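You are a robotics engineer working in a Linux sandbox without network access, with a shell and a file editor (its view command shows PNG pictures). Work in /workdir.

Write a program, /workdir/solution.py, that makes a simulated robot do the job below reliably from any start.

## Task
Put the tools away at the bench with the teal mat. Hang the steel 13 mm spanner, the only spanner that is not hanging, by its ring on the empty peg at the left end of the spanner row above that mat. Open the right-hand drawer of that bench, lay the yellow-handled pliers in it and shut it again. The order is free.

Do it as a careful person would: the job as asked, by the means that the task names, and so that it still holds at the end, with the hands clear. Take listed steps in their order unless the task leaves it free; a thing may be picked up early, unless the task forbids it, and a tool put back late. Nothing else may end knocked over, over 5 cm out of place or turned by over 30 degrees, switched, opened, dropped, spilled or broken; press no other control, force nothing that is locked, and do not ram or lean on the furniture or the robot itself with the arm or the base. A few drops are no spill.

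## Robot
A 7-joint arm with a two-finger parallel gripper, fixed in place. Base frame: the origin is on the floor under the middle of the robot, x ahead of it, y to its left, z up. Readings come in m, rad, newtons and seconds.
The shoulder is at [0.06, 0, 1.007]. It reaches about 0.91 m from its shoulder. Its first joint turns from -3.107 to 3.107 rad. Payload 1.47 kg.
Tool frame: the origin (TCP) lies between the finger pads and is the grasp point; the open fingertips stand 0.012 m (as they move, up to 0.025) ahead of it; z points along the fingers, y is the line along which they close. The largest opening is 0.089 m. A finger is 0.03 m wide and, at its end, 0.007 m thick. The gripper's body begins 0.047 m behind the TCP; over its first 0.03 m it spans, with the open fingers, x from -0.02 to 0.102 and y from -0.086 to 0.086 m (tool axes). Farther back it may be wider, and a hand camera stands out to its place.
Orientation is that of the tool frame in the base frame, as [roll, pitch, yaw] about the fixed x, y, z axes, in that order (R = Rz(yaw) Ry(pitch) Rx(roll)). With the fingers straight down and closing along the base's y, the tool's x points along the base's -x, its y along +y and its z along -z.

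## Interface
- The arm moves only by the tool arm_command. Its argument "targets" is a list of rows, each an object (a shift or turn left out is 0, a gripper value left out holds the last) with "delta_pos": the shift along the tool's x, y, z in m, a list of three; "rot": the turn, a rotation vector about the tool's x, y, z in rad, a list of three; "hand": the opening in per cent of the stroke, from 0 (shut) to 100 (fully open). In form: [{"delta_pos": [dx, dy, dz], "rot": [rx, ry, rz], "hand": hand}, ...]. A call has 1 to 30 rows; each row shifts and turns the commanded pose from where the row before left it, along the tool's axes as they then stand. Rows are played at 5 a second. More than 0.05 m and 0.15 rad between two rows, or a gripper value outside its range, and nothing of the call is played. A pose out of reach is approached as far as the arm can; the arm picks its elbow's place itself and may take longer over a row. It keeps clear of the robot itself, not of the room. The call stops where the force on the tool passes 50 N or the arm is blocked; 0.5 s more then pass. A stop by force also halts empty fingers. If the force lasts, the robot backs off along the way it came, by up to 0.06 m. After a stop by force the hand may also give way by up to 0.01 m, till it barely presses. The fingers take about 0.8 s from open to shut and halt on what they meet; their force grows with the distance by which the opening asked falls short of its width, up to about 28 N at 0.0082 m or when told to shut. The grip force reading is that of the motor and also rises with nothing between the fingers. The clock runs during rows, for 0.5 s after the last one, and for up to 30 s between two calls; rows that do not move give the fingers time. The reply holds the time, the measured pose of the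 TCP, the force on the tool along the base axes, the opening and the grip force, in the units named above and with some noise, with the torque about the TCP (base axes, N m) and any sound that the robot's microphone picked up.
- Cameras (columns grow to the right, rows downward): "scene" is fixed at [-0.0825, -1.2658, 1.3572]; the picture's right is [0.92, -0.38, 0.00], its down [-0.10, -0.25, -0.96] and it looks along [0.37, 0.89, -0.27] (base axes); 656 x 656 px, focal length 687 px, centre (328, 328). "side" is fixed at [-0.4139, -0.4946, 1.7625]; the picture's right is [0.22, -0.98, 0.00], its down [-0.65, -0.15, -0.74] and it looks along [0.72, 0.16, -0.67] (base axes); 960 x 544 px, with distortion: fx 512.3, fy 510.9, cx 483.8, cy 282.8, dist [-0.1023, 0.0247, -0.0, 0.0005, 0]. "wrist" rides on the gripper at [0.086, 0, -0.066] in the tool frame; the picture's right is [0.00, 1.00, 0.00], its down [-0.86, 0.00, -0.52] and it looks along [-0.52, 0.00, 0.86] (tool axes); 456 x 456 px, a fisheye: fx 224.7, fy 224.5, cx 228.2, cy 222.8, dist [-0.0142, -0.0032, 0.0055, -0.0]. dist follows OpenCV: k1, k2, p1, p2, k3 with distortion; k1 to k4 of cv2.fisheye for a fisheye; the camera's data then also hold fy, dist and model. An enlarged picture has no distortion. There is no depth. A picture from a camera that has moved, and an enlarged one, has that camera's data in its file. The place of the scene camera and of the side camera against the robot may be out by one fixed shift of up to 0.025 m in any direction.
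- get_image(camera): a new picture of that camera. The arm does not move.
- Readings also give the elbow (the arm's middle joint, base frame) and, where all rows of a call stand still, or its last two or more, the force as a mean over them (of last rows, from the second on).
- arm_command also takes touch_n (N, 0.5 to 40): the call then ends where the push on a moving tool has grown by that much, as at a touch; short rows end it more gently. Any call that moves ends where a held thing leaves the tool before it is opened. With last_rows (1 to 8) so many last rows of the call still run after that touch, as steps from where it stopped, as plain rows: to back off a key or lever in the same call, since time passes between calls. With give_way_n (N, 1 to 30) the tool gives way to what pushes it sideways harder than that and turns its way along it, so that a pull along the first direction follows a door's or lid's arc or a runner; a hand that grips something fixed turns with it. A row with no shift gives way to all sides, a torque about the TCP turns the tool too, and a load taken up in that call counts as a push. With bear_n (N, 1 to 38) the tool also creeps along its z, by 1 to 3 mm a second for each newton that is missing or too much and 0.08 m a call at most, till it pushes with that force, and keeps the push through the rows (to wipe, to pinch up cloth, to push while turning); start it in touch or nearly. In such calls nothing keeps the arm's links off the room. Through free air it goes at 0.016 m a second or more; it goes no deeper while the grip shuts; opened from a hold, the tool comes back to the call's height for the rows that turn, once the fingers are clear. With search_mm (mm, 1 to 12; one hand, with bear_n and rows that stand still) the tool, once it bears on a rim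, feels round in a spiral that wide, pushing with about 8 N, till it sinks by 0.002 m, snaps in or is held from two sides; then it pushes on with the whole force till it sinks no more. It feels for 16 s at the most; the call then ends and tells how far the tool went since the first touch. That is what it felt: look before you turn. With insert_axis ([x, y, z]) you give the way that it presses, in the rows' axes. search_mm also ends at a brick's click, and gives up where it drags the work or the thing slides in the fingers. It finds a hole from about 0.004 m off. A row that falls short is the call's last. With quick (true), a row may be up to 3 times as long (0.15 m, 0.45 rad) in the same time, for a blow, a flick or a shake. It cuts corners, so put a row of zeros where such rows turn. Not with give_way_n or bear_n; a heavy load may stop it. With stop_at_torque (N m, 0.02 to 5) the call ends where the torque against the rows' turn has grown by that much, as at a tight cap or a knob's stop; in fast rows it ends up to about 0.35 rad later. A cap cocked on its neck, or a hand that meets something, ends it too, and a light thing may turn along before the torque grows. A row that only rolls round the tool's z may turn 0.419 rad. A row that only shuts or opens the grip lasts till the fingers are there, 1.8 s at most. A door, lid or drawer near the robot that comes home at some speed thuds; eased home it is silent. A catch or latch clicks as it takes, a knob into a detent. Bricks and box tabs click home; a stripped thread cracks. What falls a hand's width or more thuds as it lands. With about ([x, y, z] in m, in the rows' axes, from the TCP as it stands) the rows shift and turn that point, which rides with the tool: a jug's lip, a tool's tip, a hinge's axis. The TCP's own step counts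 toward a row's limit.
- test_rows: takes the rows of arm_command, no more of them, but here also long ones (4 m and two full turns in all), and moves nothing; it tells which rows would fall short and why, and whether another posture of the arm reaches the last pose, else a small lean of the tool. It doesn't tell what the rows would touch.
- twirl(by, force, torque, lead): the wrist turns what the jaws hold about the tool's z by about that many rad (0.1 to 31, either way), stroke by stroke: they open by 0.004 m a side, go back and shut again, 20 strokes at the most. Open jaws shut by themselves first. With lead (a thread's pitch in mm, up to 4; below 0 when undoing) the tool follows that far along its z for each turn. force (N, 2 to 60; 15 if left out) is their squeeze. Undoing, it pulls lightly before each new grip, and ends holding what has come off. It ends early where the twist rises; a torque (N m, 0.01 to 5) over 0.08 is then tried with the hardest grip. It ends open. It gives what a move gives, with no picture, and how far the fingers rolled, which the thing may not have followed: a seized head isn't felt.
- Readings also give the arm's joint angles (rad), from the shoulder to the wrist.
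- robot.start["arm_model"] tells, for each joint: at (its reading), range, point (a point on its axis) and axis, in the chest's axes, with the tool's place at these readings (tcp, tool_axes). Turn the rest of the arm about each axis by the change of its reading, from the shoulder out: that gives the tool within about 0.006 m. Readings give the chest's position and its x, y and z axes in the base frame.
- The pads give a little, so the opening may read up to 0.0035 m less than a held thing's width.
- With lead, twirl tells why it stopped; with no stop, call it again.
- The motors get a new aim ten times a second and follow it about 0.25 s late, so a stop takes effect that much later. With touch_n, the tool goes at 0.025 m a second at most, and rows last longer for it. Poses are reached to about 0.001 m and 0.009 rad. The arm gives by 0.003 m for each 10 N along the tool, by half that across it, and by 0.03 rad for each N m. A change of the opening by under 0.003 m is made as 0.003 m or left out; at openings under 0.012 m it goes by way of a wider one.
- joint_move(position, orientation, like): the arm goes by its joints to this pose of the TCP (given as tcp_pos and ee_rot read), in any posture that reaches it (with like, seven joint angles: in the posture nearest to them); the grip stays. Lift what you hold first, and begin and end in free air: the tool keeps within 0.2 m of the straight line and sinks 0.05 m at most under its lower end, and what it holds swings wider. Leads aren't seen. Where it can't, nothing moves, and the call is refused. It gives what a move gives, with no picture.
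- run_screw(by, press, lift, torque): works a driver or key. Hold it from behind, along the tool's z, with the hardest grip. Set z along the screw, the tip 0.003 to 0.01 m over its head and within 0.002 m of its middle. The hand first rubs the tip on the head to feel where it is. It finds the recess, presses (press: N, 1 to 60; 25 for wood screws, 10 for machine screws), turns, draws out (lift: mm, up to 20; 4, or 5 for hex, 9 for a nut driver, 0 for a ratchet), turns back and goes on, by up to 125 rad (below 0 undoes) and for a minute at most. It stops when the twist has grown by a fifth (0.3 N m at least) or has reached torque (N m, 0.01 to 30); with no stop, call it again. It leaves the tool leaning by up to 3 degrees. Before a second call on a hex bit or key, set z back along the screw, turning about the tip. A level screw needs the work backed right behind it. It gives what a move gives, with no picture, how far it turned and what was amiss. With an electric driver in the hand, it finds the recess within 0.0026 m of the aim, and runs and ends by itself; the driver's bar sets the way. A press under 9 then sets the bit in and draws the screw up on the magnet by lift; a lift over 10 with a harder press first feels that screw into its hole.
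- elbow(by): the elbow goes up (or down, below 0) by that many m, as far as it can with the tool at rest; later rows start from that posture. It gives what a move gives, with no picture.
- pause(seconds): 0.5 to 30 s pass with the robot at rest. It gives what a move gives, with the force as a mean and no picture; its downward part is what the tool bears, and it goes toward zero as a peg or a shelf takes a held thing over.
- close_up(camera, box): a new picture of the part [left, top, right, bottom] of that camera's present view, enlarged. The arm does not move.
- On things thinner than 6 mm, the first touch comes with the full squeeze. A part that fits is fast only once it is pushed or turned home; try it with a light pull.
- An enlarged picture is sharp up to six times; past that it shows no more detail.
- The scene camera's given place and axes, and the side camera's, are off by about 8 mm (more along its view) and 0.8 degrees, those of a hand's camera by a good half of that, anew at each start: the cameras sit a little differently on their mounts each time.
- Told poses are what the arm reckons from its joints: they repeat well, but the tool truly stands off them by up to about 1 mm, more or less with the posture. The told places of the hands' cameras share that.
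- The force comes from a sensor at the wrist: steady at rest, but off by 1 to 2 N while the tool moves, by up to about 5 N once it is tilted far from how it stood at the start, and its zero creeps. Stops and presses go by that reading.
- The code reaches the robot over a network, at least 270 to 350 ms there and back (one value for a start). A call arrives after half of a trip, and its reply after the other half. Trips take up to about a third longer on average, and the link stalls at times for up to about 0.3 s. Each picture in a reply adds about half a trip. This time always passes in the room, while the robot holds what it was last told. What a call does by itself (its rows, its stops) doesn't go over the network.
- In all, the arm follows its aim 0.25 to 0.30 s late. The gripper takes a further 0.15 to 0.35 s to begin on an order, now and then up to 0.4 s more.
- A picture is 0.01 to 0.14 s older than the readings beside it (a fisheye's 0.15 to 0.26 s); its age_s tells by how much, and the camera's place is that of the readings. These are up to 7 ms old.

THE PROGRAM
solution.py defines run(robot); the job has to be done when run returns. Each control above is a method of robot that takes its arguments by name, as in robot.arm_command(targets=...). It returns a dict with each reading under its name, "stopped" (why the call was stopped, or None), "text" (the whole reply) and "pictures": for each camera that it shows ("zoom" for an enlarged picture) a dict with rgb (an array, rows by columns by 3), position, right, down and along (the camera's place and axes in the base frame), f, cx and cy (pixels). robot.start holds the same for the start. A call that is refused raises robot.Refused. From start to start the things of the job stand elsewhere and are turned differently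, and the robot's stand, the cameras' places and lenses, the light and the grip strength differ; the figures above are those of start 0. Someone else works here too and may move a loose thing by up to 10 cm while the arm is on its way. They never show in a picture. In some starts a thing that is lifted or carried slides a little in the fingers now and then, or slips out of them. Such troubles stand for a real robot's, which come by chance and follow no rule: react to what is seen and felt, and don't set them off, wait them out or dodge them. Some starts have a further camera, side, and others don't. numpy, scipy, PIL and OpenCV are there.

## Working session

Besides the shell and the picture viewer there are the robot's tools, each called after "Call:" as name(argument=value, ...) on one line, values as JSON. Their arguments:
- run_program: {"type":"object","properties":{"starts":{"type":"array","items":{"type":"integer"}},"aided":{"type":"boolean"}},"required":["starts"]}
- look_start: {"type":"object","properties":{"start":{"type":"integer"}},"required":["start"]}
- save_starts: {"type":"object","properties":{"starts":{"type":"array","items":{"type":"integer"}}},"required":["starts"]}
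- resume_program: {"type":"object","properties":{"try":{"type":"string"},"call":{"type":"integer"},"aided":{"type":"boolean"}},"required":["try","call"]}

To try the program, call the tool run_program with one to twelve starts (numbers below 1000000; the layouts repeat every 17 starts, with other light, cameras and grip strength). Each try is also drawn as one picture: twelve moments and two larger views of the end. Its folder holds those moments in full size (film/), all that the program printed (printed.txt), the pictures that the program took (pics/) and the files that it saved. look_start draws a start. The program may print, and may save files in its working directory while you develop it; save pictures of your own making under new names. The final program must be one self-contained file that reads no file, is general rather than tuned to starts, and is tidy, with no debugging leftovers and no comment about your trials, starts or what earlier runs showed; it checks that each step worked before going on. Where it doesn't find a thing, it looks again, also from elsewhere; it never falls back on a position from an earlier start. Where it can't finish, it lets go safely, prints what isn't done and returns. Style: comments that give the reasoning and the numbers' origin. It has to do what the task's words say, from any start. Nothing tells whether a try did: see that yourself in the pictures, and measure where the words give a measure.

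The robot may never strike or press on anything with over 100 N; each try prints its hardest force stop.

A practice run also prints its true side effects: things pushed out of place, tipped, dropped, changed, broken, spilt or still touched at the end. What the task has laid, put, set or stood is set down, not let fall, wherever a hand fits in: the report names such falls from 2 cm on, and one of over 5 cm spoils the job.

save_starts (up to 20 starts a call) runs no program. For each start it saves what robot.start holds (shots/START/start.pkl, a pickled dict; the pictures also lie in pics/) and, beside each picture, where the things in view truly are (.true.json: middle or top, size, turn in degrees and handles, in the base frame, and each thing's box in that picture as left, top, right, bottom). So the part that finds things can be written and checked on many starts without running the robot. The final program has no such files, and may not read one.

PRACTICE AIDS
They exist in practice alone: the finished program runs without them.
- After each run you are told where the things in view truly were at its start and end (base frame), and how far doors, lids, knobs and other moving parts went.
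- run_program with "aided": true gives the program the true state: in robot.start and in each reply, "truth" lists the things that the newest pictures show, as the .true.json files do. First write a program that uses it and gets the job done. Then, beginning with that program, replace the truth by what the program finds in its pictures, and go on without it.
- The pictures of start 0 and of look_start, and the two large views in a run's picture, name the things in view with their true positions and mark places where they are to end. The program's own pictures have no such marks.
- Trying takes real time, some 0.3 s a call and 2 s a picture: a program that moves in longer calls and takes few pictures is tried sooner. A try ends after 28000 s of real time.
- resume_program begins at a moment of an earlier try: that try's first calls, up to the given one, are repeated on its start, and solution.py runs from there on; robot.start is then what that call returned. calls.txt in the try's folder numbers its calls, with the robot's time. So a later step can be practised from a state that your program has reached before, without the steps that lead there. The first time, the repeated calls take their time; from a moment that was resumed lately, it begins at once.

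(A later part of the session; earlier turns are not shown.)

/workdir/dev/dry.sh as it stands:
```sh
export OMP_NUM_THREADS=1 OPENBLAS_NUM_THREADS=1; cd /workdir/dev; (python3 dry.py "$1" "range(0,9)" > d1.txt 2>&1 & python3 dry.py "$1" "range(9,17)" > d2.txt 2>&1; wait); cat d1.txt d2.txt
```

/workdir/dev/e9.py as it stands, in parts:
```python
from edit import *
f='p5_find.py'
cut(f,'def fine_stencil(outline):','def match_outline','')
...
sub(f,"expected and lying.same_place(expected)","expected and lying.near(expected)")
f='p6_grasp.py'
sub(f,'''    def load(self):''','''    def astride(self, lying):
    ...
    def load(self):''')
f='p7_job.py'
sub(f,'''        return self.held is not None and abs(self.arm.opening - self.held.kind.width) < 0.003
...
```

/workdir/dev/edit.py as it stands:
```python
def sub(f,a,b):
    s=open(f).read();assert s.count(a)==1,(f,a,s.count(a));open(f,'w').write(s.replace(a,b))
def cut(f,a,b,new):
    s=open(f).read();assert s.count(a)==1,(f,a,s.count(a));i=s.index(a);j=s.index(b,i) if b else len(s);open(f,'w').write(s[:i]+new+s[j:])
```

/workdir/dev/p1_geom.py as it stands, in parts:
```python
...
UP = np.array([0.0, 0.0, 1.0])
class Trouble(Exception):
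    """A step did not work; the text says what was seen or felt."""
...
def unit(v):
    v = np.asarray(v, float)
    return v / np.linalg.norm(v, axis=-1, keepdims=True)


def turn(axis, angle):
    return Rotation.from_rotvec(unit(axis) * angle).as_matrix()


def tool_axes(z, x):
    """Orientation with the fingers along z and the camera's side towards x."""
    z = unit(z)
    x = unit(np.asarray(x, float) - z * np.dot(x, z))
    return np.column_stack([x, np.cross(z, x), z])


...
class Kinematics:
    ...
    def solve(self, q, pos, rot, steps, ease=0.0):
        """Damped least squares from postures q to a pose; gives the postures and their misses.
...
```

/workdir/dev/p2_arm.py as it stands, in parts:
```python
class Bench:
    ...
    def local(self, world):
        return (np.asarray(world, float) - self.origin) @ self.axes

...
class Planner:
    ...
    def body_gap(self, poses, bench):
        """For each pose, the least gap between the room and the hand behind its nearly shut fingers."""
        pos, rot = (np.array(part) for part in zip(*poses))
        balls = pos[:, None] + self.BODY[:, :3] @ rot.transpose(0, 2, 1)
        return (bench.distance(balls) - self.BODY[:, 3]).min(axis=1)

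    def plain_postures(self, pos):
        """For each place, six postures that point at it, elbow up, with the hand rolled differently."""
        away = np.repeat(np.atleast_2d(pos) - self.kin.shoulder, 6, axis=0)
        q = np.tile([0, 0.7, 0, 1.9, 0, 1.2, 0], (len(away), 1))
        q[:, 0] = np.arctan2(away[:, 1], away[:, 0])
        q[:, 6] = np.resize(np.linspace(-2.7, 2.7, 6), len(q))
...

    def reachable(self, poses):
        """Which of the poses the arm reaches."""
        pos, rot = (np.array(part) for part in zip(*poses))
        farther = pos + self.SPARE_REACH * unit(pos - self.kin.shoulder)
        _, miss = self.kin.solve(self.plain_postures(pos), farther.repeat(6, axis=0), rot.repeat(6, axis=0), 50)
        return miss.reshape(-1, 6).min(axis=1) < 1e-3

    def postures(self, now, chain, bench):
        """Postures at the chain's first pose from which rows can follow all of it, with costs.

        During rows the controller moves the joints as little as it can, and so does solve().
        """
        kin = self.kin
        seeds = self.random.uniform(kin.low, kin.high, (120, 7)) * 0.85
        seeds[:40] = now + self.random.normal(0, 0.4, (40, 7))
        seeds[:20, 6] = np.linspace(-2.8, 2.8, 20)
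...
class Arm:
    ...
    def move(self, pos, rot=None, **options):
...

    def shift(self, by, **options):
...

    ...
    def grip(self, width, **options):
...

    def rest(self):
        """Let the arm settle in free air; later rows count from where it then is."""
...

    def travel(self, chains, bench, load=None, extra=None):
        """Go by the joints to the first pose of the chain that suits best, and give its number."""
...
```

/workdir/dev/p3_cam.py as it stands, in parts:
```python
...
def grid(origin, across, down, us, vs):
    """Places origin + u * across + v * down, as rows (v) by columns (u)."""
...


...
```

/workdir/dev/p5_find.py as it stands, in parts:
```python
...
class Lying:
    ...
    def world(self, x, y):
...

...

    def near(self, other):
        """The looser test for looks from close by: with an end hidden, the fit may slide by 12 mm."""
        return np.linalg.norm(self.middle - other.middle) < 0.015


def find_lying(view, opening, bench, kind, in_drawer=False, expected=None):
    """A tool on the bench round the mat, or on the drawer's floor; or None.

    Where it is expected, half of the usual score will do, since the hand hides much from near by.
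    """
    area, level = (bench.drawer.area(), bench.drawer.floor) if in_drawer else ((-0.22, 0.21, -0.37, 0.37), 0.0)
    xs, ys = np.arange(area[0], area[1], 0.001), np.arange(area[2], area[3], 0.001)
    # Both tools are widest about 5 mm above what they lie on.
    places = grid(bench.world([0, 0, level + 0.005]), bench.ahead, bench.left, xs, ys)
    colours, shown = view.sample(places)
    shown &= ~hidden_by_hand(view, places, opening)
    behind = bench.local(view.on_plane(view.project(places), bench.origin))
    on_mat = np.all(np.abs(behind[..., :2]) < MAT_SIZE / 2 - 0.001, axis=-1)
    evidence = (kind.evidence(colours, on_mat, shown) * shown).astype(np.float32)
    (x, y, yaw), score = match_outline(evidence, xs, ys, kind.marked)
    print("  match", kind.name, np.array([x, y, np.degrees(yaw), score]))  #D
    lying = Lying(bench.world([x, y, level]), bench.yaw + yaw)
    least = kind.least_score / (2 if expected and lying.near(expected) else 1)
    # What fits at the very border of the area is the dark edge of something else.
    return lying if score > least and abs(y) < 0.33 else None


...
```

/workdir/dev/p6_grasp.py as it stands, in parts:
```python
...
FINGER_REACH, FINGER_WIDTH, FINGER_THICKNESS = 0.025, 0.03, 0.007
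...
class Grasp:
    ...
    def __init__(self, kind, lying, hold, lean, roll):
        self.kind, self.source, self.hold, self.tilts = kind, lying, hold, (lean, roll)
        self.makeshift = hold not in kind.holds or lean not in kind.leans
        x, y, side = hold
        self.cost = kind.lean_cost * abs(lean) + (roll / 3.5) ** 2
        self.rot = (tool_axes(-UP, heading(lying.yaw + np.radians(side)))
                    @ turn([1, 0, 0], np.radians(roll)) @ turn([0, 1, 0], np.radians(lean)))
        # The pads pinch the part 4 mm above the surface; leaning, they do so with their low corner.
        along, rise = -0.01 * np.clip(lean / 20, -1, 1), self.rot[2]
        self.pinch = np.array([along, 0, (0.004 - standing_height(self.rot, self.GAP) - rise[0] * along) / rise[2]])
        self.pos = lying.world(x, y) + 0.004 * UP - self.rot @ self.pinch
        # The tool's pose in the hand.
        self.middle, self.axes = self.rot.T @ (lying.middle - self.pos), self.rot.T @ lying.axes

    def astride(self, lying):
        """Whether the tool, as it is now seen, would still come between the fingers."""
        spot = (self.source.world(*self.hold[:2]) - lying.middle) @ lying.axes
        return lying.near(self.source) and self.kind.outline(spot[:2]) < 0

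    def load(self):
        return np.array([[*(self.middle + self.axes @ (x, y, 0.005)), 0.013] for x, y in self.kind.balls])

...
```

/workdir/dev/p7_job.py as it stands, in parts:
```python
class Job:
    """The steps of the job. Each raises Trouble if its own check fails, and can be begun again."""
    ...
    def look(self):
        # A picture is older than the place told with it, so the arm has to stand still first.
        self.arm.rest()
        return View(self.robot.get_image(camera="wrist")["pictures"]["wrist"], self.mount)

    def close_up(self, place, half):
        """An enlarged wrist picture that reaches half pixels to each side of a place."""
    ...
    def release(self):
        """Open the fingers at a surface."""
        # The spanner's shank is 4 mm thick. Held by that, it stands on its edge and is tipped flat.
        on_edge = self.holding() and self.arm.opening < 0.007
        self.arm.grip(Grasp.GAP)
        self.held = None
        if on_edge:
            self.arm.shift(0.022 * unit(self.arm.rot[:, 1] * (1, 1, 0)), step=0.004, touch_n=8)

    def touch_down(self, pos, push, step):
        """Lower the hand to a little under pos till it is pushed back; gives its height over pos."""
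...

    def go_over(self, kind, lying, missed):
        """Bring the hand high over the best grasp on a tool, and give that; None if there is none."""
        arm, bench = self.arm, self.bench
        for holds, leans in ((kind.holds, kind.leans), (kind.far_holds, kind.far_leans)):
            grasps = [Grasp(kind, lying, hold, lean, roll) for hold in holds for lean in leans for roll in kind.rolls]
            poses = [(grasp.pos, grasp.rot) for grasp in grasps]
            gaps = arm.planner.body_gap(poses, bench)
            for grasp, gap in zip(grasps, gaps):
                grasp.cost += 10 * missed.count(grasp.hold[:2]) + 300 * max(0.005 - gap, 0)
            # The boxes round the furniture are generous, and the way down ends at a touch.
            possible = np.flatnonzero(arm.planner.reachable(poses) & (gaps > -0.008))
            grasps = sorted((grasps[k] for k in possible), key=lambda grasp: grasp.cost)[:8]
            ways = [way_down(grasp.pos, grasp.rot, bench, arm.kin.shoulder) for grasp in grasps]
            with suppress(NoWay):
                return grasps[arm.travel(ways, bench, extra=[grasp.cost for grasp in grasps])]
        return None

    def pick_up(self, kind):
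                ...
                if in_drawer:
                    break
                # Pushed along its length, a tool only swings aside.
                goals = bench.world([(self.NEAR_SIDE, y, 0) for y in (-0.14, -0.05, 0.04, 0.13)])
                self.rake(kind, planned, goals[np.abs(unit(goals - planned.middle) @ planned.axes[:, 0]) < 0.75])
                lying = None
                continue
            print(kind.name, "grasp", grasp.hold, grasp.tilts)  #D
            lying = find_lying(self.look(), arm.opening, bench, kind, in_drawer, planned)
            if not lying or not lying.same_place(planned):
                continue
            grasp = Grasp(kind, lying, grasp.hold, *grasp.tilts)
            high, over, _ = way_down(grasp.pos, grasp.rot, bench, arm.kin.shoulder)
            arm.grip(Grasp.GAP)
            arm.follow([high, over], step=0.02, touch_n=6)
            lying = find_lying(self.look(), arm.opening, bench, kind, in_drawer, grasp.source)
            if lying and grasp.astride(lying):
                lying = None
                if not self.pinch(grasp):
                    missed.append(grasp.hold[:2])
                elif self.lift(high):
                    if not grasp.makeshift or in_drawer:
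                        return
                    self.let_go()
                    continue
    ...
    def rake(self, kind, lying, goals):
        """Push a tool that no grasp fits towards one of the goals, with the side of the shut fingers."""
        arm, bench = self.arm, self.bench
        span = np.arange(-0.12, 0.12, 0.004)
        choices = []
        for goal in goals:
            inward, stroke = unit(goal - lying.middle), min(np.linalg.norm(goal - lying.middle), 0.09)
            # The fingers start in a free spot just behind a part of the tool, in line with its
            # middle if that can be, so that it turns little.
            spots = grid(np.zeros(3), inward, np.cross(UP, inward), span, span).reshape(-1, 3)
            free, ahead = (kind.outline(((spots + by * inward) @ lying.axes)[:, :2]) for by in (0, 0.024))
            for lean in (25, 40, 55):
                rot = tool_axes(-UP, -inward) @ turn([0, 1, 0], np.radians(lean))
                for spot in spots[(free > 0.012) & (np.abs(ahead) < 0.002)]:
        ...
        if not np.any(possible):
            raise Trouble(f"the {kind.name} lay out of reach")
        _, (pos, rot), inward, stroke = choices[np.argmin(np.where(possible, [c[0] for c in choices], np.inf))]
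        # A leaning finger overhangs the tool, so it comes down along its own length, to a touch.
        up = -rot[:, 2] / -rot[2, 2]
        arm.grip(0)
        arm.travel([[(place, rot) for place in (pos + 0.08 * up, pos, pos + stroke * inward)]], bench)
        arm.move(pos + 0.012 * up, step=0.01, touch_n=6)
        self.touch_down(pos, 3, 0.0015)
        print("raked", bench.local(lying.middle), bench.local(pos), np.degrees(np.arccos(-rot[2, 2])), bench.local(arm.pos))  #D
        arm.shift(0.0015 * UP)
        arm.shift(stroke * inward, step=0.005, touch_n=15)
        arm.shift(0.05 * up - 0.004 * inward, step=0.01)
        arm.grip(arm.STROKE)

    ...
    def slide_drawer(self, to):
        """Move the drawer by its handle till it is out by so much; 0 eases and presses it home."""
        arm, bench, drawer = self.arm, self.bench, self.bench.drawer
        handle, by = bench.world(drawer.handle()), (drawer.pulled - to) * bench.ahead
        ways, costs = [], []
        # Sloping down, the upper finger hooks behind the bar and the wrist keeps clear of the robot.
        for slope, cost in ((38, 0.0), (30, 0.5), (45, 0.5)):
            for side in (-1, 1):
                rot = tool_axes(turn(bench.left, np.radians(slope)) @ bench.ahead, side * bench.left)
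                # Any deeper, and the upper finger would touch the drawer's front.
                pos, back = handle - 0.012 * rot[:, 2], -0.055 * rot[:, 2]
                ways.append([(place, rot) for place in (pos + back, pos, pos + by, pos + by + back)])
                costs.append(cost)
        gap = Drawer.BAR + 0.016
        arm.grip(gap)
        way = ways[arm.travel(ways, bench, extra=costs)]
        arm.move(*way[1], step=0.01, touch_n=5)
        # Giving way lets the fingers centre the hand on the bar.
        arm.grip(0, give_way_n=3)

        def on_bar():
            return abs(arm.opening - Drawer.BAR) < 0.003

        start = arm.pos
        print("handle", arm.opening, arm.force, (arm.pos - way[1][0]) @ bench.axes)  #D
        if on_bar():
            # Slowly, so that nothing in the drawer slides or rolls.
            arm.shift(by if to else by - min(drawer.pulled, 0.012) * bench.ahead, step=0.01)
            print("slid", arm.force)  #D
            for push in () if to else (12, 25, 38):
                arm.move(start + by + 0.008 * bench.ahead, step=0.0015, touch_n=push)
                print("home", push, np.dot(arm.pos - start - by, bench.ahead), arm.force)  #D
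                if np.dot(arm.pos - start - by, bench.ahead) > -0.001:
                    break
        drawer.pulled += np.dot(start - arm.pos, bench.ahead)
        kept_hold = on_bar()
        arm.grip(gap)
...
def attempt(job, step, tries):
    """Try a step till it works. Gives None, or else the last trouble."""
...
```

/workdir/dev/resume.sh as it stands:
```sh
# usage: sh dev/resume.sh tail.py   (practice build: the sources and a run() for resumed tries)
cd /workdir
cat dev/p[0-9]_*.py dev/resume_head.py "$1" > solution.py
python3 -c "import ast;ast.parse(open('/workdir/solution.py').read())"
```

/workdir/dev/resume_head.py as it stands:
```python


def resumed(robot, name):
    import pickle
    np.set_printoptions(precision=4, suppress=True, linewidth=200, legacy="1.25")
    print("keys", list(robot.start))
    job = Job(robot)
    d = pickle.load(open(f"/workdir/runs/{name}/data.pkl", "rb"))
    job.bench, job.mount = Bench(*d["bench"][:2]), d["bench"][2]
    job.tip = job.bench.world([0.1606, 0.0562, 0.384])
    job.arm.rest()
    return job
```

```bash
cd /workdir/dev && cat > e10.py <<'E'
from edit import *
f='p5_find.py'
cut(f,'    def near(self, other):','def find_lying','''    def covers(self, kind, spot):
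        return kind.outline(((spot - self.middle) @ self.axes)[:2]) < 0


''')
sub(f,'''    Where it is expected, half of the usual score will do, since the hand hides much from near by.
''','''    If it covers the expected spot, half of the usual score will do: from near by, the hand hides much.
''')
sub(f,"expected and lying.near(expected)","expected is not None and lying.covers(kind, expected)")
f='p6_grasp.py'
cut(f,'    def astride(self, lying):','    def load(self)','')
sub(f,'''        self.pos = lying.world(x, y) + 0.004 * UP - self.rot @ self.pinch
''','''        self.spot = lying.world(x, y)
        self.pos = self.spot + 0.004 * UP - self.rot @ self.pinch
''')
f='p7_job.py'
sub(f,"kind, in_drawer, planned)","kind, in_drawer, grasp.spot)")
sub(f,'''in_drawer, grasp.source)
            if lying and grasp.astride(lying):''','''in_drawer, grasp.spot)
            if lying and lying.covers(kind, grasp.spot):''')
sub(f,'''            self.arm.shift(0.022 * unit(self.arm.rot[:, 1] * (1, 1, 0)), step=0.004, touch_n=8)
''','''            self.arm.rest()
            self.arm.shift(0.004 * UP)
            self.arm.shift(0.022 * unit(self.arm.rot[:, 1] * (1, 1, 0)), step=0.004, touch_n=8)
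''')
cut(f,'''        choices = []
        for goal in goals:''','''        self.touch_down(pos, 3, 0.0015)
        print("raked"''','''        ways, costs = [], []
        for goal in goals:
            inward, stroke = unit(goal - lying.middle), min(np.linalg.norm(goal - lying.middle), 0.09)
            # The fingers start in a free spot just behind a part of the tool, in line with its
            # middle if that can be, so that it turns little.
            spots = grid(np.zeros(3), inward, np.cross(UP, inward), span, span).reshape(-1, 3)
            free, ahead = (kind.outline(((spots + by * inward) @ lying.axes)[:, :2]) for by in (0, 0.024))
            spots = spots[(free > 0.012) & (np.abs(ahead) < 0.002)]
            worth = stroke - np.abs(np.cross(spots, inward)[:, 2]) - abs(bench.local(goal)[1] - 0.04) / 4
            for lean in (25, 40, 55, 65):
                rot = tool_axes(-UP, -inward) @ turn([0, 1, 0], np.radians(lean))
                poses = [(lying.middle + spot - rot @ (-FINGER_WIDTH / 2, 0, FINGER_REACH), rot) for spot in spots]
                cost = arm.planner.hindrance(poses, bench) + lean / 10 - 100 * worth
                if np.isfinite(cost).any():
                    pos = poses[cost.argmin()][0]
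                    # A leaning finger overhangs the tool, so it comes down along its own length.
                    ways.append([(place, rot) for place in (pos + 0.08 * rot[:, 2] / rot[2, 2], pos,
                                                            pos + stroke * inward)])
                    costs.append(cost.min())
        if not ways:
            raise Trouble(f"the {kind.name} lay out of reach")
        arm.grip(0)
        (high, rot), (pos, _), (end, _) = ways[arm.travel(ways, bench, extra=costs)]
        arm.move(pos + 0.15 * (high - pos), step=0.01, touch_n=6)
''')
sub(f,'''        arm.shift(stroke * inward, step=0.005, touch_n=15)
        arm.shift(0.05 * up - 0.004 * inward, step=0.01)
''','''        arm.shift(end - pos, step=0.005, touch_n=15)
        arm.shift(0.6 * (high - pos) - 0.004 * unit(end - pos), step=0.01)
''')
cut(f,'''            poses = [(grasp.pos, grasp.rot) for grasp in grasps]
            gaps = arm''','''            ways = [way_down''','''            for grasp, cost in zip(grasps, arm.planner.hindrance([(g.pos, g.rot) for g in grasps], bench)):
                grasp.cost += cost + 10 * missed.count(grasp.hold[:2])
            grasps = sorted((g for g in grasps if np.isfinite(g.cost)), key=lambda g: g.cost)[:8]
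''')
f='p2_arm.py'
cut(f,'    def reachable(self, poses):','    def postures','''    def hindrance(self, poses, bench):
        """For each pose, a cost for being near the furniture; infinite in it or out of reach."""
        pos, rot = (np.array(part) for part in zip(*poses))
        farther = pos + self.SPARE_REACH * unit(pos - self.kin.shoulder)
        _, miss = self.kin.solve(self.plain_postures(pos), farther.repeat(6, axis=0), rot.repeat(6, axis=0), 50)
        gaps = self.body_gap(poses, bench)
        # The boxes round the furniture are generous, and the way down to a tool ends at a touch.
        possible = (miss.reshape(-1, 6).min(axis=1) < 1e-3) & (gaps > -0.008)
        return np.where(possible, 300 * np.maximum(0.005 - gaps, 0), np.inf)

''')
E
python3 e10.py && grep -n "reachable" p*.py; sh dry.sh "[2,10,11,13,15]" 2>&1 | cut -c1-200 | grep "rake\|:"
```

```text
 5/2 gap 0.007 row thread lim 0.41 look_at travel 28 hi 0.11 t 11 (38, 0) laid (8, 0) rake spanner 0.70 (0, 0) j0
 1/11 gap 0.007 row thread lim 0.41 look_at travel 20 hi 0.00 t 4 [0.10 0.07 238] rake spanner 0.72 (0, 0) j0
 2/11 gap 0.010 row rake lim 0.62 look_at travel 17 hi 0.00 t 4 [0.11 -0.01 38] rake spanner 0.79 (15, -3) j0
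 5/11 gap 0.007 row thread lim 0.41 look_at travel 23 hi 0.00 t 6 [0.10 -0.00 100] rake spanner 0.82 (35, 0) laid (0, 0) j0
 6/11 gap 0.004 row rake lim 0.60 hang travel 18 hi 0.00 t 5 [0.15 0.03 295] rake spanner 0.78 (10, 0) j0
 0/13 gap 0.007 row thread lim 0.41 look_at travel 11 hi 0.00 t 5 [0.09 0.05 73] rake spanner 0.71 (0, 0) j0
 1/13 gap -0.000 row thread lim 0.41 look_at travel 18 hi 0.00 t 5 [0.15 0.09 107] rake spanner 0.76 (-10, -3) j0
 0/15 gap 0.007 row thread lim 0.41 look_at travel 16 hi 0.00 t 8 [0.12 0.01 242] rake spanner 0.76 rake spanner 0.70 (0, 0) j0
 5/15 gap 0.011 row rake lim 0.41 look_at travel 20 hi 0.00 t 8 [0.14 0.08 278] rake spanner 0.83 rake spanner 0.78 (10, 3) j0
 9/11 gap 0.007 row rake lim 0.45 look_at travel 22 hi 0.00 t 6 [0.15 0.09 287] rake spanner 0.83 (45, 3) laid (0, 0) j0
13/11 gap 0.003 row rake lim 0.10 look_at travel 14 hi 0.00 t 5 [0.13 0.01 286] rake spanner 0.70 (0, 0) j0
15/11 gap 0.006 row thread lim 0.44 look_at travel 21 hi 0.00 t 8 [0.14 0.00 261] rake spanner 0.81 rake spanner 0.75 (0, 3) j0
 9/13 gap 0.003 row thread lim 0.45 look_at travel 25 hi 0.00 t 5 [0.16 -0.01 111] rake spanner 0.86 (45, 0) laid (-5, 0) j0
14/13 gap 0.004 row rake lim 0.60 look_at travel 14 hi 0.00 t 4 [0.14 0.11 257] rake spanner 0.74 (0, 3) j0
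15/13 gap -0.004 row rake lim 0.44 look_at travel 21 hi 0.00 t 8 [0.16 0.01 273] rake spanner 0.82 rake spanner 0.77 (5, 3) j0
16/13 gap -0.005 row rake lim 0.69 look_at travel 20 hi 0.00 t 8 [0.17 0.01 74] rake spanner 0.75 rake spanner 0.70 (0, 0) j0
 9/15 gap 0.003 row rake lim 0.45 look_at travel 22 hi 0.00 t 5 [0.12 0.11 63] rake spanner 0.79 rake spanner 0.74 (0, -3) j0
16/15 gap 0.005 row rake lim 0.69 look_at travel 17 hi 0.00 t 5 [0.12 -0.00 100] rake spanner 0.71 (0, 0) j0
```

```bash
cd /workdir && for s in 2 5 15; do echo == $s; awk '$1>=60 && $1<=125' runs/018_start$s/calls.txt | awk '{printf "%s:%s:%s ", $1,$2,substr($4,1,5)}'; echo; done
```

```text
== 2
60:100.4:pause 61:100.7:get_i 62:101.2:close 63:103.1:arm_c 64:104.5:pause 65:104.8:get_i 66:105.3:close 67:106.8:arm_c 68:108.8:arm_c 69:110.2:pause 70:111.8:arm_c 71:114.9:arm_c 72:116.2:pause 73:118.5:arm_c 74:121.9:joint 75:123.2:pause 76:123.5:get_i 77:125.1:joint 78:126.4:pause 79:126.7:get_i 80:129.1:joint 81:130.4:pause 82:130.7:get_i 83:133.7:joint 84:135.0:pause 85:135.3:get_i 86:137.3:joint 87:139.1:joint 88:141.5:joint 89:142.9:pause 90:143.2:get_i 91:147.6:joint 92:149.6:joint 93:150.9:pause 94:151.3:get_i 95:153.4:arm_c 96:154.8:pause 97:155.1:get_i 98:157.3:joint 99:158.6:pause 100:158.9:get_i 101:159.4:close 102:161.4:arm_c 103:162.7:pause 104:163.0:get_i 105:163.5:close 106:165.4:arm_c 107:166.7:pause 108:167.0:get_i 109:167.5:close 110:169.5:arm_c 111:171.9:arm_c 112:173.8:joint 113:175.7:joint 114:177.0:pause 115:177.3:get_i 116:179.8:pause 117:181.1:arm_c 118:183.1:joint 119:184.9:joint 120:186.2:pause 121:186.5:get_i 122:188.0:joint 123:189.3:pause 124:189.6:get_i 125:192.2:joint 
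== 5
60:98.0:get_i 61:98.5:close 62:100.4:arm_c 63:101.7:pause 64:102.0:get_i 65:102.4:close 66:104.9:arm_c 67:106.3:arm_c 68:107.6:pause 69:109.5:arm_c 70:112.5:arm_c 71:113.8:pause 72:116.0:arm_c 73:118.6:joint 74:120.0:pause 75:120.2:get_i 76:121.8:joint 77:123.1:pause 78:123.4:get_i 79:125.7:joint 80:127.0:pause 81:127.3:get_i 82:130.3:joint 83:131.6:pause 84:131.9:get_i 85:134.1:joint 86:136.1:joint 87:137.4:pause 88:137.7:get_i 89:141.1:arm_c 90:144.1:joint 91:145.7:joint 92:149.5:arm_c 93:151.4:arm_c 94:154.4:arm_c 95:155.7:pause 96:157.6:joint 97:159.4:joint 98:160.7:pause 99:166.5:arm_c 100:167.8:pause 101:169.6:arm_c 102:170.9:pause 103:172.9:arm_c 104:175.0:arm_c 105:176.3:arm_c 106:177.9:arm_c 107:179.4:arm_c 108:181.7:joint 109:184.1:joint 110:185.4:pause 111:185.7:get_i 112:187.8:arm_c 113:189.1:pause 114:189.4:get_i 115:192.3:joint 116:193.6:pause 117:193.8:get_i 118:194.3:close 119:196.6:arm_c 120:197.9:pause 121:198.2:get_i 122:198.7:close 123:200.2:arm_c 124:201.5:pause 125:202.0:get_i 
== 15
60:94.5:get_i 61:95.0:close 62:96.8:arm_c 63:98.1:pause 64:98.4:get_i 65:98.8:close 66:100.3:arm_c 67:101.7:arm_c 68:103.0:pause 69:104.6:arm_c 70:107.6:arm_c 71:108.9:pause 72:111.1:arm_c 73:113.5:joint 74:114.8:pause 75:115.1:get_i 76:116.6:joint 77:117.8:pause 78:118.1:get_i 79:120.3:joint 80:121.6:pause 81:121.9:get_i 82:124.7:joint 83:125.9:pause 84:126.2:get_i 85:128.4:joint 86:134.6:joint 87:136.5:joint 88:140.3:joint 89:141.6:pause 90:141.9:get_i 91:145.1:joint 92:147.4:joint 93:148.7:pause 94:149.0:get_i 95:151.3:arm_c 96:152.6:pause 97:152.9:get_i 98:155.5:joint 99:156.8:pause 100:157.0:get_i 101:157.4:close 102:159.8:arm_c 103:161.1:pause 104:161.3:get_i 105:161.7:close 106:163.3:arm_c 107:164.6:pause 108:164.9:get_i 109:165.3:close 110:167.2:arm_c 111:169.6:arm_c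 112:171.6:joint 113:173.4:joint 114:174.7:pause 115:174.9:get_i 116:178.2:joint 117:180.4:joint 118:182.9:joint 119:184.6:joint 120:185.8:pause 121:186.1:get_i 122:189.8:arm_c 123:194.3:arm_c 124:195.6:pause 125:195.9:get_i 
```

```bash
cd /workdir && cat > dev/r2.py <<'E'


def run(robot):
    t = robot.start["time_s"]
    name = min({"018_start2": 118.5, "018_start5": 116.0, "018_start15": 111.1, "018_start5 ": 179.4}.items(), key=lambda kv: abs(kv[1] - t))[0].strip()
    import builtins
    log = open("log.txt", "w")
    global print
    print = lambda *a: (builtins.print(*a, file=log, flush=True), ":" in str(a[0]) and builtins.print(*a))
    job = resumed(robot, name)
    print("result:", attempt(job, job.stow_spanner, 3))
E
sh dev/resume.sh dev/r2.py
```

```text
(no output)
```

Call:
resume_program(try="018_start2", call=73)

```text
start 2: the program ran to its end; ended at 927 s after 371 calls; force stops 0; side effects: none; picture: runs/019_start2/film.png
truly, at the start (base frame, m): spanner middle [0.292, 0.582, 0.937], turned -31.0 degrees; first spanner peg top [0.304, 0.798, 1.31], turned 0.0 degrees; tool bench right drawer middle [0.48, 0.536, 0.803], slid to 0.0 (shut 0.0, open 0.306); pliers middle [0.512, 0.581, 0.938], turned -6.0 degrees
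truly, at the end (base frame, m): spanner middle [0.244, 0.776, 0.935], turned 164.0 degrees; first spanner peg top [0.304, 0.798, 1.31], turned 0.0 degrees; tool bench right drawer middle [0.48, 0.536, 0.803], slid to 0.0 (shut 0.0, open 0.306); pliers middle [0.512, 0.581, 0.938], turned -5.0 degrees; craft mat middle [0.36, 0.612, 0.931], turned 0.0 degrees; multimeter middle [0.05, 0.6, 0.956], turned 8.0 degrees; tape measure middle [0.307, 0.796, 1.028], turned 0.0 degrees; tweezers middle [0.329, 0.79, 0.933], turned 1.0 degrees; screwdriver middle [0.229, 0.798, 1.103], turned -8.0 degrees; tool bench left drawer middle [0.076, 0.536, 0.803], slid to 0.0 (shut 0.0, open 0.306); screwdriver middle [0.19, 0.798, 1.118], turned -146.0 degrees; screwdriver middle [0.155, 0.798, 1.105], turned -57.0 degrees; long-nose pliers middle [0.405, 0.801, 1.062], turned 0.0 degrees; screwdriver middle [0.118, 0.798, 1.119], turned -159.0 degrees; screwdriver middle [0.076, 0.798, 1.109], turned 66.0 degrees; screw tray middle [-0.075, 0.575, 0.941], turned 0.0 degrees
truly, parts that move: tool bench right drawer slides from 0 (shut) to 306 (open) mm: 0 at the start, 0 to 0 on the way, 0 at the end; tool bench left drawer slides from 0 (shut) to 306 (open) mm: 0 at the start, 0 to 0 on the way, 0 at the end
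stow spanner: no spanner could be seen
stow spanner: the spanner could not be picked up
stow spanner: the spanner could not be picked up
result: the spanner could not be picked up
```

Call:
resume_program(try="018_start5", call=72)

```text
start 5: the program ran to its end; ended at 316 s after 112 calls; force stops 0; side effects: none; picture: runs/020_start5/film.png
truly, at the start (base frame, m): spanner middle [0.317, 0.626, 0.937], turned -137.0 degrees; first spanner peg top [0.304, 0.848, 1.31], turned 0.0 degrees; tool bench right drawer middle [0.48, 0.586, 0.803], slid to 0.0 (shut 0.0, open 0.306); pliers middle [0.46, 0.677, 0.938], turned 101.0 degrees
truly, at the end (base frame, m): spanner middle [0.304, 0.852, 1.219], turned 175.0 degrees; first spanner peg top [0.304, 0.848, 1.31], turned 0.0 degrees; tool bench right drawer middle [0.48, 0.586, 0.803], slid to 0.0 (shut 0.0, open 0.306); pliers middle [0.46, 0.677, 0.938], turned 101.0 degrees; spanner middle [0.351, 0.85, 1.223], turned 88.0 degrees; spanner middle [0.405, 0.85, 1.227], turned -180.0 degrees; spanner middle [0.455, 0.851, 1.231], turned -75.0 degrees; screwdriver middle [0.23, 0.848, 1.099], turned -159.0 degrees; long-nose pliers middle [0.405, 0.851, 1.062], turned 0.0 degrees; craft mat middle [0.36, 0.662, 0.931], turned 0.0 degrees; tape measure middle [0.305, 0.848, 1.028], turned -1.0 degrees; screwdriver middle [0.191, 0.848, 1.118], turned -161.0 degrees; spanner middle [0.503, 0.851, 1.239], turned -99.0 degrees; screwdriver middle [0.155, 0.848, 1.105], turned -57.0 degrees; spanner middle [0.556, 0.851, 1.243], turned -4.0 degrees; hex key set middle [0.567, 0.848, 1.059], turned 0.0 degrees
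truly, parts that move: tool bench right drawer slides from 0 (shut) to 306 (open) mm: 0 at the start, 0 to 0 on the way, 0 at the end; tool bench left drawer slides from 0 (shut) to 306 (open) mm: 0 at the start, 0 to 0 on the way, 0 at the end; grey organiser front clip turns from 0 (shut) to 70 (open) degrees: 0 at the start, 0 to 0 on the way, 0 at the end
result: None
```

Call:
resume_program(try="018_start5", call=107)

```text
start 5: the program ran to its end; ended at 344 s after 92 calls; force stops 0; side effects: none; picture: runs/021_start5/film.png
truly, at the start (base frame, m): spanner middle [0.317, 0.626, 0.937], turned -137.0 degrees; first spanner peg top [0.304, 0.848, 1.31], turned 0.0 degrees; tool bench right drawer middle [0.48, 0.586, 0.803], slid to 0.0 (shut 0.0, open 0.306); pliers middle [0.46, 0.677, 0.938], turned 101.0 degrees
truly, at the end (base frame, m): spanner middle [0.304, 0.852, 1.219], turned -177.0 degrees; first spanner peg top [0.304, 0.848, 1.31], turned 0.0 degrees; tool bench right drawer middle [0.48, 0.586, 0.803], slid to 0.0 (shut 0.0, open 0.306); pliers middle [0.46, 0.677, 0.938], turned 101.0 degrees; spanner middle [0.351, 0.85, 1.223], turned 88.0 degrees; spanner middle [0.405, 0.85, 1.227], turned -180.0 degrees; spanner middle [0.455, 0.851, 1.231], turned -75.0 degrees; screwdriver middle [0.23, 0.848, 1.099], turned -159.0 degrees; long-nose pliers middle [0.405, 0.851, 1.062], turned 0.0 degrees; craft mat middle [0.36, 0.662, 0.931], turned 0.0 degrees; tape measure middle [0.305, 0.848, 1.028], turned -1.0 degrees; screwdriver middle [0.191, 0.848, 1.118], turned -161.0 degrees; spanner middle [0.503, 0.851, 1.239], turned -99.0 degrees; screwdriver middle [0.155, 0.848, 1.105], turned -57.0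 degrees; spanner middle [0.556, 0.851, 1.243], turned -4.0 degrees; hex key set middle [0.567, 0.848, 1.059], turned 0.0 degrees
truly, parts that move: tool bench right drawer slides from 0 (shut) to 306 (open) mm: 0 at the start, 0 to 0 on the way, 0 at the end; tool bench left drawer slides from 0 (shut) to 306 (open) mm: 0 at the start, 0 to 0 on the way, 0 at the end; grey organiser front clip turns from 0 (shut) to 70 (open) degrees: 0 at the start, 0 to 0 on the way, 0 at the end
result: None
```

Call:
resume_program(try="018_start15", call=72)

```text
start 15: the program ran to its end; ended at 325 s after 125 calls; force stops 0; side effects: none; picture: runs/022_start15/film.png
truly, at the start (base frame, m): spanner middle [0.263, 0.588, 0.937], turned 55.0 degrees; first spanner peg top [0.304, 0.798, 1.31], turned 0.0 degrees; tool bench right drawer middle [0.48, 0.536, 0.803], slid to 0.0 (shut 0.0, open 0.306); pliers middle [0.442, 0.626, 0.938], turned 28.0 degrees
truly, at the end (base frame, m): spanner middle [0.304, 0.8, 1.219], turned -159.0 degrees; first spanner peg top [0.304, 0.798, 1.31], turned 0.0 degrees; tool bench right drawer middle [0.48, 0.536, 0.803], slid to 0.0 (shut 0.0, open 0.306); pliers middle [0.442, 0.626, 0.938], turned 27.0 degrees; spanner middle [0.351, 0.8, 1.223], turned 88.0 degrees; spanner middle [0.405, 0.8, 1.227], turned -180.0 degrees; screwdriver middle [0.23, 0.798, 1.099], turned -159.0 degrees; spanner middle [0.455, 0.801, 1.231], turned -75.0 degrees; long-nose pliers middle [0.405, 0.801, 1.062], turned 0.0 degrees; craft mat middle [0.36, 0.612, 0.931], turned 0.0 degrees; tape measure middle [0.306, 0.797, 1.028], turned 0.0 degrees; screwdriver middle [0.191, 0.798, 1.118], turned -161.0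 degrees; spanner middle [0.503, 0.801, 1.239], turned -99.0 degrees; screwdriver middle [0.155, 0.798, 1.105], turned -57.0 degrees; spanner middle [0.556, 0.801, 1.243], turned -4.0 degrees; hex key set middle [0.567, 0.798, 1.059], turned 0.0 degrees
truly, parts that move: tool bench right drawer slides from 0 (shut) to 306 (open) mm: 0 at the start, 0 to 0 on the way, 0 at the end; tool bench left drawer slides from 0 (shut) to 306 (open) mm: 0 at the start, 0 to 0 on the way, 0 at the end; grey organiser front clip turns from 0 (shut) to 70 (open) degrees: 0 at the start, 0 to 0 on the way, 0 at the end
stow spanner: a move through free air ended early (stopped in row 6: the held thing left the tool; the commanded pose is now the measured one)
result: None
```

```bash
cd /workdir && for r in 019 020 021 022; do sh dev/logs.sh $r | cut -c1-3500; done
```

```text
== 019_start2
keys ['stopped', 'text', 'time_s', 'tcp_pos', 'ee_rot', 'ft_force', 'mean force', 'torque', 'opening', 'finger_force', 'joint angles', 'elbow', "joints allow a turn about the tool's z of", 'chest position', 'chest axes', 'pictures', 'arm_model']; leaning 0.6959 0.2368 [0.1887 0.2021] [ 85.9087 -49.5246]; tip [0.159 0.0567 0.3841]; ms(-0.004 0.269 8|0.37); me(-0.034 -0.171 65|0.23); ms(0.159 0.117 74|0.43); me(-0.040 0.227 -0|0.21); ms(0.163 0.134 252|0.37); me(-0.044 -0.176 102|0.22); ms(0.162 0.124 255|0.40); me(-0.030 -0.171 249|0.22); stow spanner: no spanner could be seen; leaning 0.6779 0.2278 [0.1877 0.2044] [ 84.6589 -53.4249]; tip [0.1597 0.0566 0.3845]; ms(0.160 0.126 252|0.46); raked [0.1604 0.1255 0. ] [0.1556 0.1016 0.0242] 65.0 [0.1411 0.1017 0.0295]; ms(0.165 0.116 74|0.49); raked [0.165 0.1162 0. ] [0.164 0.1043 0.0242] 65.0 [0.148 0.1049 0.0293]; ms(0.164 0.115 74|0.54); raked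 [0.164 0.115 0. ] [0.1629 0.103 0.0242] 65.0 [0.1488 0.104 0.0294]; ms(0.165 0.115 73|0.52); raked [0.1645 0.115 0. ] [0.1634 0.1031 0.0242] 65.0 [0.1493 0.1037 0.0295]; ms(0.165 0.115 73|0.51); raked [0.1648 0.1146 0. ] [0.1636 0.1027 0.0242] 65.0 [0.1478 0.1035 0.0297]; ms(0.165 0.114 73|0.50); raked [0.1646 0.1141 0. ] [0.1634 0.1022 0.0242] 65.0 [0.1487 0.1027 0.0294]; ms(0.164 0.115 74|0.51); raked [0.1636 0.1149 0. ] [0.1625 0.1029 0.0242] 65.0 [0.1481 0.1035 0.0294]; ms(0.163 0.114 74|0.52); raked [0.1631 0.1144 0. ] [0.162 0.1025 0.0242] 65.0 [0.1482 0.1031 0.0293]; stow spanner: the spanner could not be picked up; leaning 0.6944 0.2728 [-0.0381 -0.2042] [29.2253 98.4139]; tip [0.1593 0.0567 0.3839]; ms(0.161 0.114 75|0.54); raked [0.1609 0.1142 0. ] [0.1597 0.1023 0.0242] 65.0 [0.1433 0.104 0.0295]; ms(0.164 0.116 74|0.50); raked [0.1639 0.1163 0. ] [0.1628 0.1044 0.0242] 65.0 [0.1488 0.1055 0.0295]; ms(0.158 0.118 79|0.48); raked [0.1579 0.118 0. ] [0.1615 0.1178 0.0242] 65.0 [0.1468 0.1188 0.0295]; ms(0.160 0.117 78|0.50); raked [0.1595 0.1173 0. ] [0.1632 0.1171 0.0242] 65.0 [0.1475 0.1185 0.0294]; ms(0.160 0.118 77|0.50); raked [0.1603 0.1176 0. ] [0.1594 0.1057 0.0242] 65.0 [0.1438 0.1069 0.0297]; ms(0.162 0.118 76|0.48); raked [0.1619 0.1176 0. ] [0.1609 0.1057 0.0242] 65.0 [0.1455 0.1067 0.0295]; ms(0.164 0.118 75|0.49); raked [0.1639 0.1176 0. ] [0.163 0.1056 0.0242] 65.0 [0.1486 0.1073 0.0295]; ms(0.163 0.117 76|0.47); raked [0.1625 0.1171 0. ] [0.1614 0.1051 0.0242] 65.0 [0.1471 0.1057 0.0296]; stow spanner: the spanner could not be picked up; result: the spanner could not be picked up
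== 020_start5
keys ['stopped', 'text', 'time_s', 'tcp_pos', 'ee_rot', 'ft_force', 'mean force', 'torque', 'opening', 'finger_force', 'joint angles', 'elbow', "joints allow a turn about the tool's z of", 'chest position', 'chest axes', 'pictures', 'arm_model']; leaning 0.9071 0.5740 [0.0698 0.049 ] [54.655 3.5535]; leaning gripped (-0.04, 0, 0) (0, 0) 0.0592 0.0039 [-0.14 -0.04 0. ]; laid [-0.1 0.0961 0.025 ] 0.0041 ; laid [-0.1 0.0961 0.025 ] 0.0037 ; laid [-0.1 0.0961 0.025 ] 0.0037 ; tip [0.1606 0.0559 0.3841]; ms(-0.045 0.100 181|0.34); me(-0.042 0.097 -1|0.46); raked [-0.0418 0.0965 0. ] [-0.0424 0.0655 0.029 ] 24.9999 [-0.0429 0.0668 0.029 ]; ms(-0.056 0.128 -0|0.79); spanner grasp (-0.015, 0, 0) (0, 0); ms(-0.057 0.128 -0|0.81); ms(-0.057 0.128 0|0.69); touched 0.0006; lifted 0.012 0; joined 0; r(0.8134, 1.0000) 0.38; moved [-0.0018 0.0005 0.0007]; r(0.7901, 1.0000) 0.36; moved [ 0.0004 0.0003 -0.0003]; glint 0.2202 [0. 0.0001 0.0005]; threaded 4 ; lowered 0.0068; result: None
== 021_start5
keys ['stopped', 'text', 'time_s', 'tcp_pos', 'ee_rot', 'ft_force', 'torque', 'opening', 'finger_force', 'joint angles', 'elbow', "joints allow a turn about the tool's z of", 'chest position', 'chest axes', 'pictures', 'arm_model']; leaning 0.6501 0.1561 [-0.0065 0.2805] [ 53.9425 -84.1739]; tip [0.1602 0.0555 0.384 ]; ms(-0.004 0.269 8|0.37); me(-0.051 0.096 179|0.50); raked [-0.0505 0.0964 0. ] [-0.0511 0.0654 0.029 ] 24.9999 [-0.0517 0.068 0.0289]; ms(-0.055 0.128 -1|0.79); spanner grasp (-0.015, 0, 0) (0, 0); ms(-0.056 0.128 -1|0.81); ms(-0.056 0.127 -1|0.68); touched 0.0006; lifted 0.012 0; joined 0; r(0.8223, 1.0000) 0.37; moved [-0.0009 0.0004 -0.0004]; r(0.7916, 1.0000) 0.36; moved [0.0004 0.0001 0.0002]; glint 0.1701 [0. 0.0004 0.0008]; threaded 4 ; lowered 0.0066; result: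 None
== 022_start15
keys ['stopped', 'text', 'time_s', 'tcp_pos', 'ee_rot', 'ft_force', 'mean force', 'torque', 'opening', 'finger_force', 'joint angles', 'elbow', "joints allow a turn about the tool's z of", 'chest position', 'chest axes', 'pictures', 'arm_model']; leaning 0.9188 0.6024 [0.0954 0.0563] [62.016 2.8219]; leaning gripped (-0.04, 0, 0) (0, 0) 0.0518 0.0036 [ 0.75 -0.1 0.3 ]; stow spanner: a move through free air ended early (stopped in row 6: the held thing left the tool; the commanded pose is now the measured one); leaning 0.9290 0.5742 [0.08 0.0572] [57.9296 2.0143]; leaning gripped (-0.04, 0, 0) (0, 0) 0.0575 0.0039 [ 0.59 -0.22 0.22]; laid [-0.1 0.0984 0.025 ] 0.0060 ; laid [-0.1 0.0984 0.025 ] 0.0060 ; laid [-0.1 0.0984 0.025 ] 0.0059 ; tip [0.1595 0.0564 0.3839]; ms(-0.056 0.082 0|0.68); spanner grasp (-0.015, 0, 0) (0, 0); ms(-0.057 0.083 -0|0.79); ms(-0.057 0.082 0|0.63); touched 0.0010; lifted 0.012 0; joined 0; r(0.8161, 1.0000) 0.29; moved [-0.001 -0.0007 -0.0004]; r(0.7955, 1.0000) 0.29; moved [ 0.0005 0.0003 -0. ]; glint 0.1820 [0. 0.0002 0.001 ]; threaded 4 ; lowered 0.0068; result: None
```

```bash
cd /workdir/dev && cat > e11.py <<'E'
from edit import *
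f='p7_job.py'
sub(f,'''        arm.move(pos + 0.15 * (high - pos), step=0.01, touch_n=6)
        self.touch_down(pos, 3, 0.0015)
''','''        arm.move(pos + 0.004 * UP, step=0.005, touch_n=6)
        height = self.touch_down(pos, 3, 0.0015)
''')
sub(f,'''        arm.shift(0.0015 * UP)
        arm.shift(end - pos''','''        # Beside the mat, the fingers stay above its edge so as not to drag it along.
        arm.shift((0.0015 + max(-height, 0)) * UP)
        arm.shift(end - pos''')
E
python3 e11.py; cd ..; sh dev/resume.sh dev/r2.py; awk '$1>=20 && $1<=45' runs/020_start5/calls.txt | awk '{printf "%s:%s:%s ", $1,$2,substr($4,1,5)}'; echo; sed -n 95,115p runs/020_start5/calls.txt
```

```text
20:32.5:pause 21:32.8:get_i 22:35.0:arm_c 23:36.2:pause 24:36.5:get_i 25:38.6:joint 26:39.9:pause 27:40.2:get_i 28:40.6:close 29:42.2:arm_c 30:43.5:pause 31:43.8:get_i 32:44.2:close 33:45.8:arm_c 34:47.1:pause 35:47.4:get_i 36:47.9:close 37:49.9:arm_c 38:52.2:arm_c 39:54.3:joint 40:56.3:joint 41:57.6:pause 42:57.9:get_i 43:62.0:joint 44:63.3:pause 45:63.6:get_i 
95 150.8 s joint_move
96 154.5 s arm_command
97 156.3 s arm_command
98 159.3 s arm_command
99 160.6 s pause
100 162.7 s joint_move
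101 164.3 s joint_move
102 165.6 s pause
103 171.5 s arm_command
104 172.8 s pause
105 174.6 s arm_command
106 176.0 s pause
107 177.8 s arm_command
108 179.9 s arm_command
109 181.2 s pause
110 182.4 s arm_command
111 184.0 s arm_command
112 185.7 s arm_command
113 187.1 s arm_command
114 189.4 s joint_move
115 191.7 s joint_move
```

Call:
resume_program(try="018_start2", call=73)

```text
start 2: the program ran to its end; ended at 418 s after 172 calls; force stops 0; side effects: none; picture: runs/023_start2/film.png
truly, at the start (base frame, m): spanner middle [0.292, 0.582, 0.937], turned -31.0 degrees; first spanner peg top [0.304, 0.798, 1.31], turned 0.0 degrees; tool bench right drawer middle [0.48, 0.536, 0.803], slid to 0.0 (shut 0.0, open 0.306); pliers middle [0.512, 0.581, 0.938], turned -6.0 degrees
truly, at the end (base frame, m): spanner middle [0.304, 0.801, 1.219], turned -178.0 degrees; first spanner peg top [0.304, 0.798, 1.31], turned 0.0 degrees; tool bench right drawer middle [0.48, 0.536, 0.803], slid to 0.0 (shut 0.0, open 0.306); pliers middle [0.512, 0.581, 0.938], turned -5.0 degrees; spanner middle [0.351, 0.8, 1.223], turned 88.0 degrees; spanner middle [0.405, 0.8, 1.227], turned -180.0 degrees; screwdriver middle [0.229, 0.798, 1.103], turned -3.0 degrees; spanner middle [0.455, 0.801, 1.231], turned -75.0 degrees; long-nose pliers middle [0.405, 0.801, 1.062], turned 0.0 degrees; craft mat middle [0.36, 0.612, 0.931], turned 0.0 degrees; tape measure middle [0.307, 0.796, 1.028], turned 0.0 degrees; screwdriver middle [0.19, 0.798, 1.118], turned 51.0 degrees; spanner middle [0.503, 0.801, 1.239], turned -99.0 degrees; screwdriver middle [0.155, 0.798, 1.105], turned -57.0 degrees; spanner middle [0.556, 0.801, 1.243], turned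 -4.0 degrees; hex key set middle [0.567, 0.798, 1.059], turned 0.0 degrees
truly, parts that move: tool bench right drawer slides from 0 (shut) to 306 (open) mm: 0 at the start, 0 to 0 on the way, 0 at the end; tool bench left drawer slides from 0 (shut) to 306 (open) mm: 0 at the start, 0 to 0 on the way, 0 at the end; microscope power button slides from 0 (shut) to 3 (open) mm: -0 at the start, -0 to -0 on the way, -0 at the end; power board power switch turns from -7 (shut) to 7 (open) degrees: 7 at the start, 7 to 7 on the way, 7 at the end
stow spanner: no spanner could be seen
result: None
```

```bash
cd /workdir && cat > dev/r4.py <<'E'


def run(robot):
    import pickle, builtins
    np.set_printoptions(precision=4, suppress=True, linewidth=200, legacy="1.25")
    log = open("log.txt", "w")
    global print
    print = lambda *a: (builtins.print(*a, file=log, flush=True), ":" in str(a[0]) and builtins.print(*a))
    job = Job(robot)
    attempt(job, job.survey, 2)
    pickle.dump(job.data, open("data.pkl", "wb"))
    rnd = np.random.default_rng(int(abs(job.bench.origin.sum()) * 1e5))
    todo = [0, 1]
    touch = job.touch_down

    def dropping(pos, push, step):
        if push == 5 and todo and job.bench.local(pos)[2] < -0.05:
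            k = todo.pop(0)
            by = (rnd.uniform(0, 0.1), rnd.uniform(-0.06, 0.06), 0.15) if k == 0 else (0, 0, rnd.uniform(0.0, 0.1))
            job.arm.shift(by[2] * UP)
            job.arm.shift(job.bench.axes @ (by[0], by[1], 0))
            job.arm.grip(0.022)
            job.arm.rest()
            job.arm.grip(0)
            job.arm.shift((0.15 - by[2]) * UP)
            raise Trouble(f"dropped at {by}")
        return touch(pos, push, step)

    job.touch_down = dropping
    print("result:", attempt(job, job.stow_pliers, 4))
    print("result:", attempt(job, job.shut_drawer, 2))
E
sh dev/resume.sh dev/r4.py
```

```text
(no output)
```

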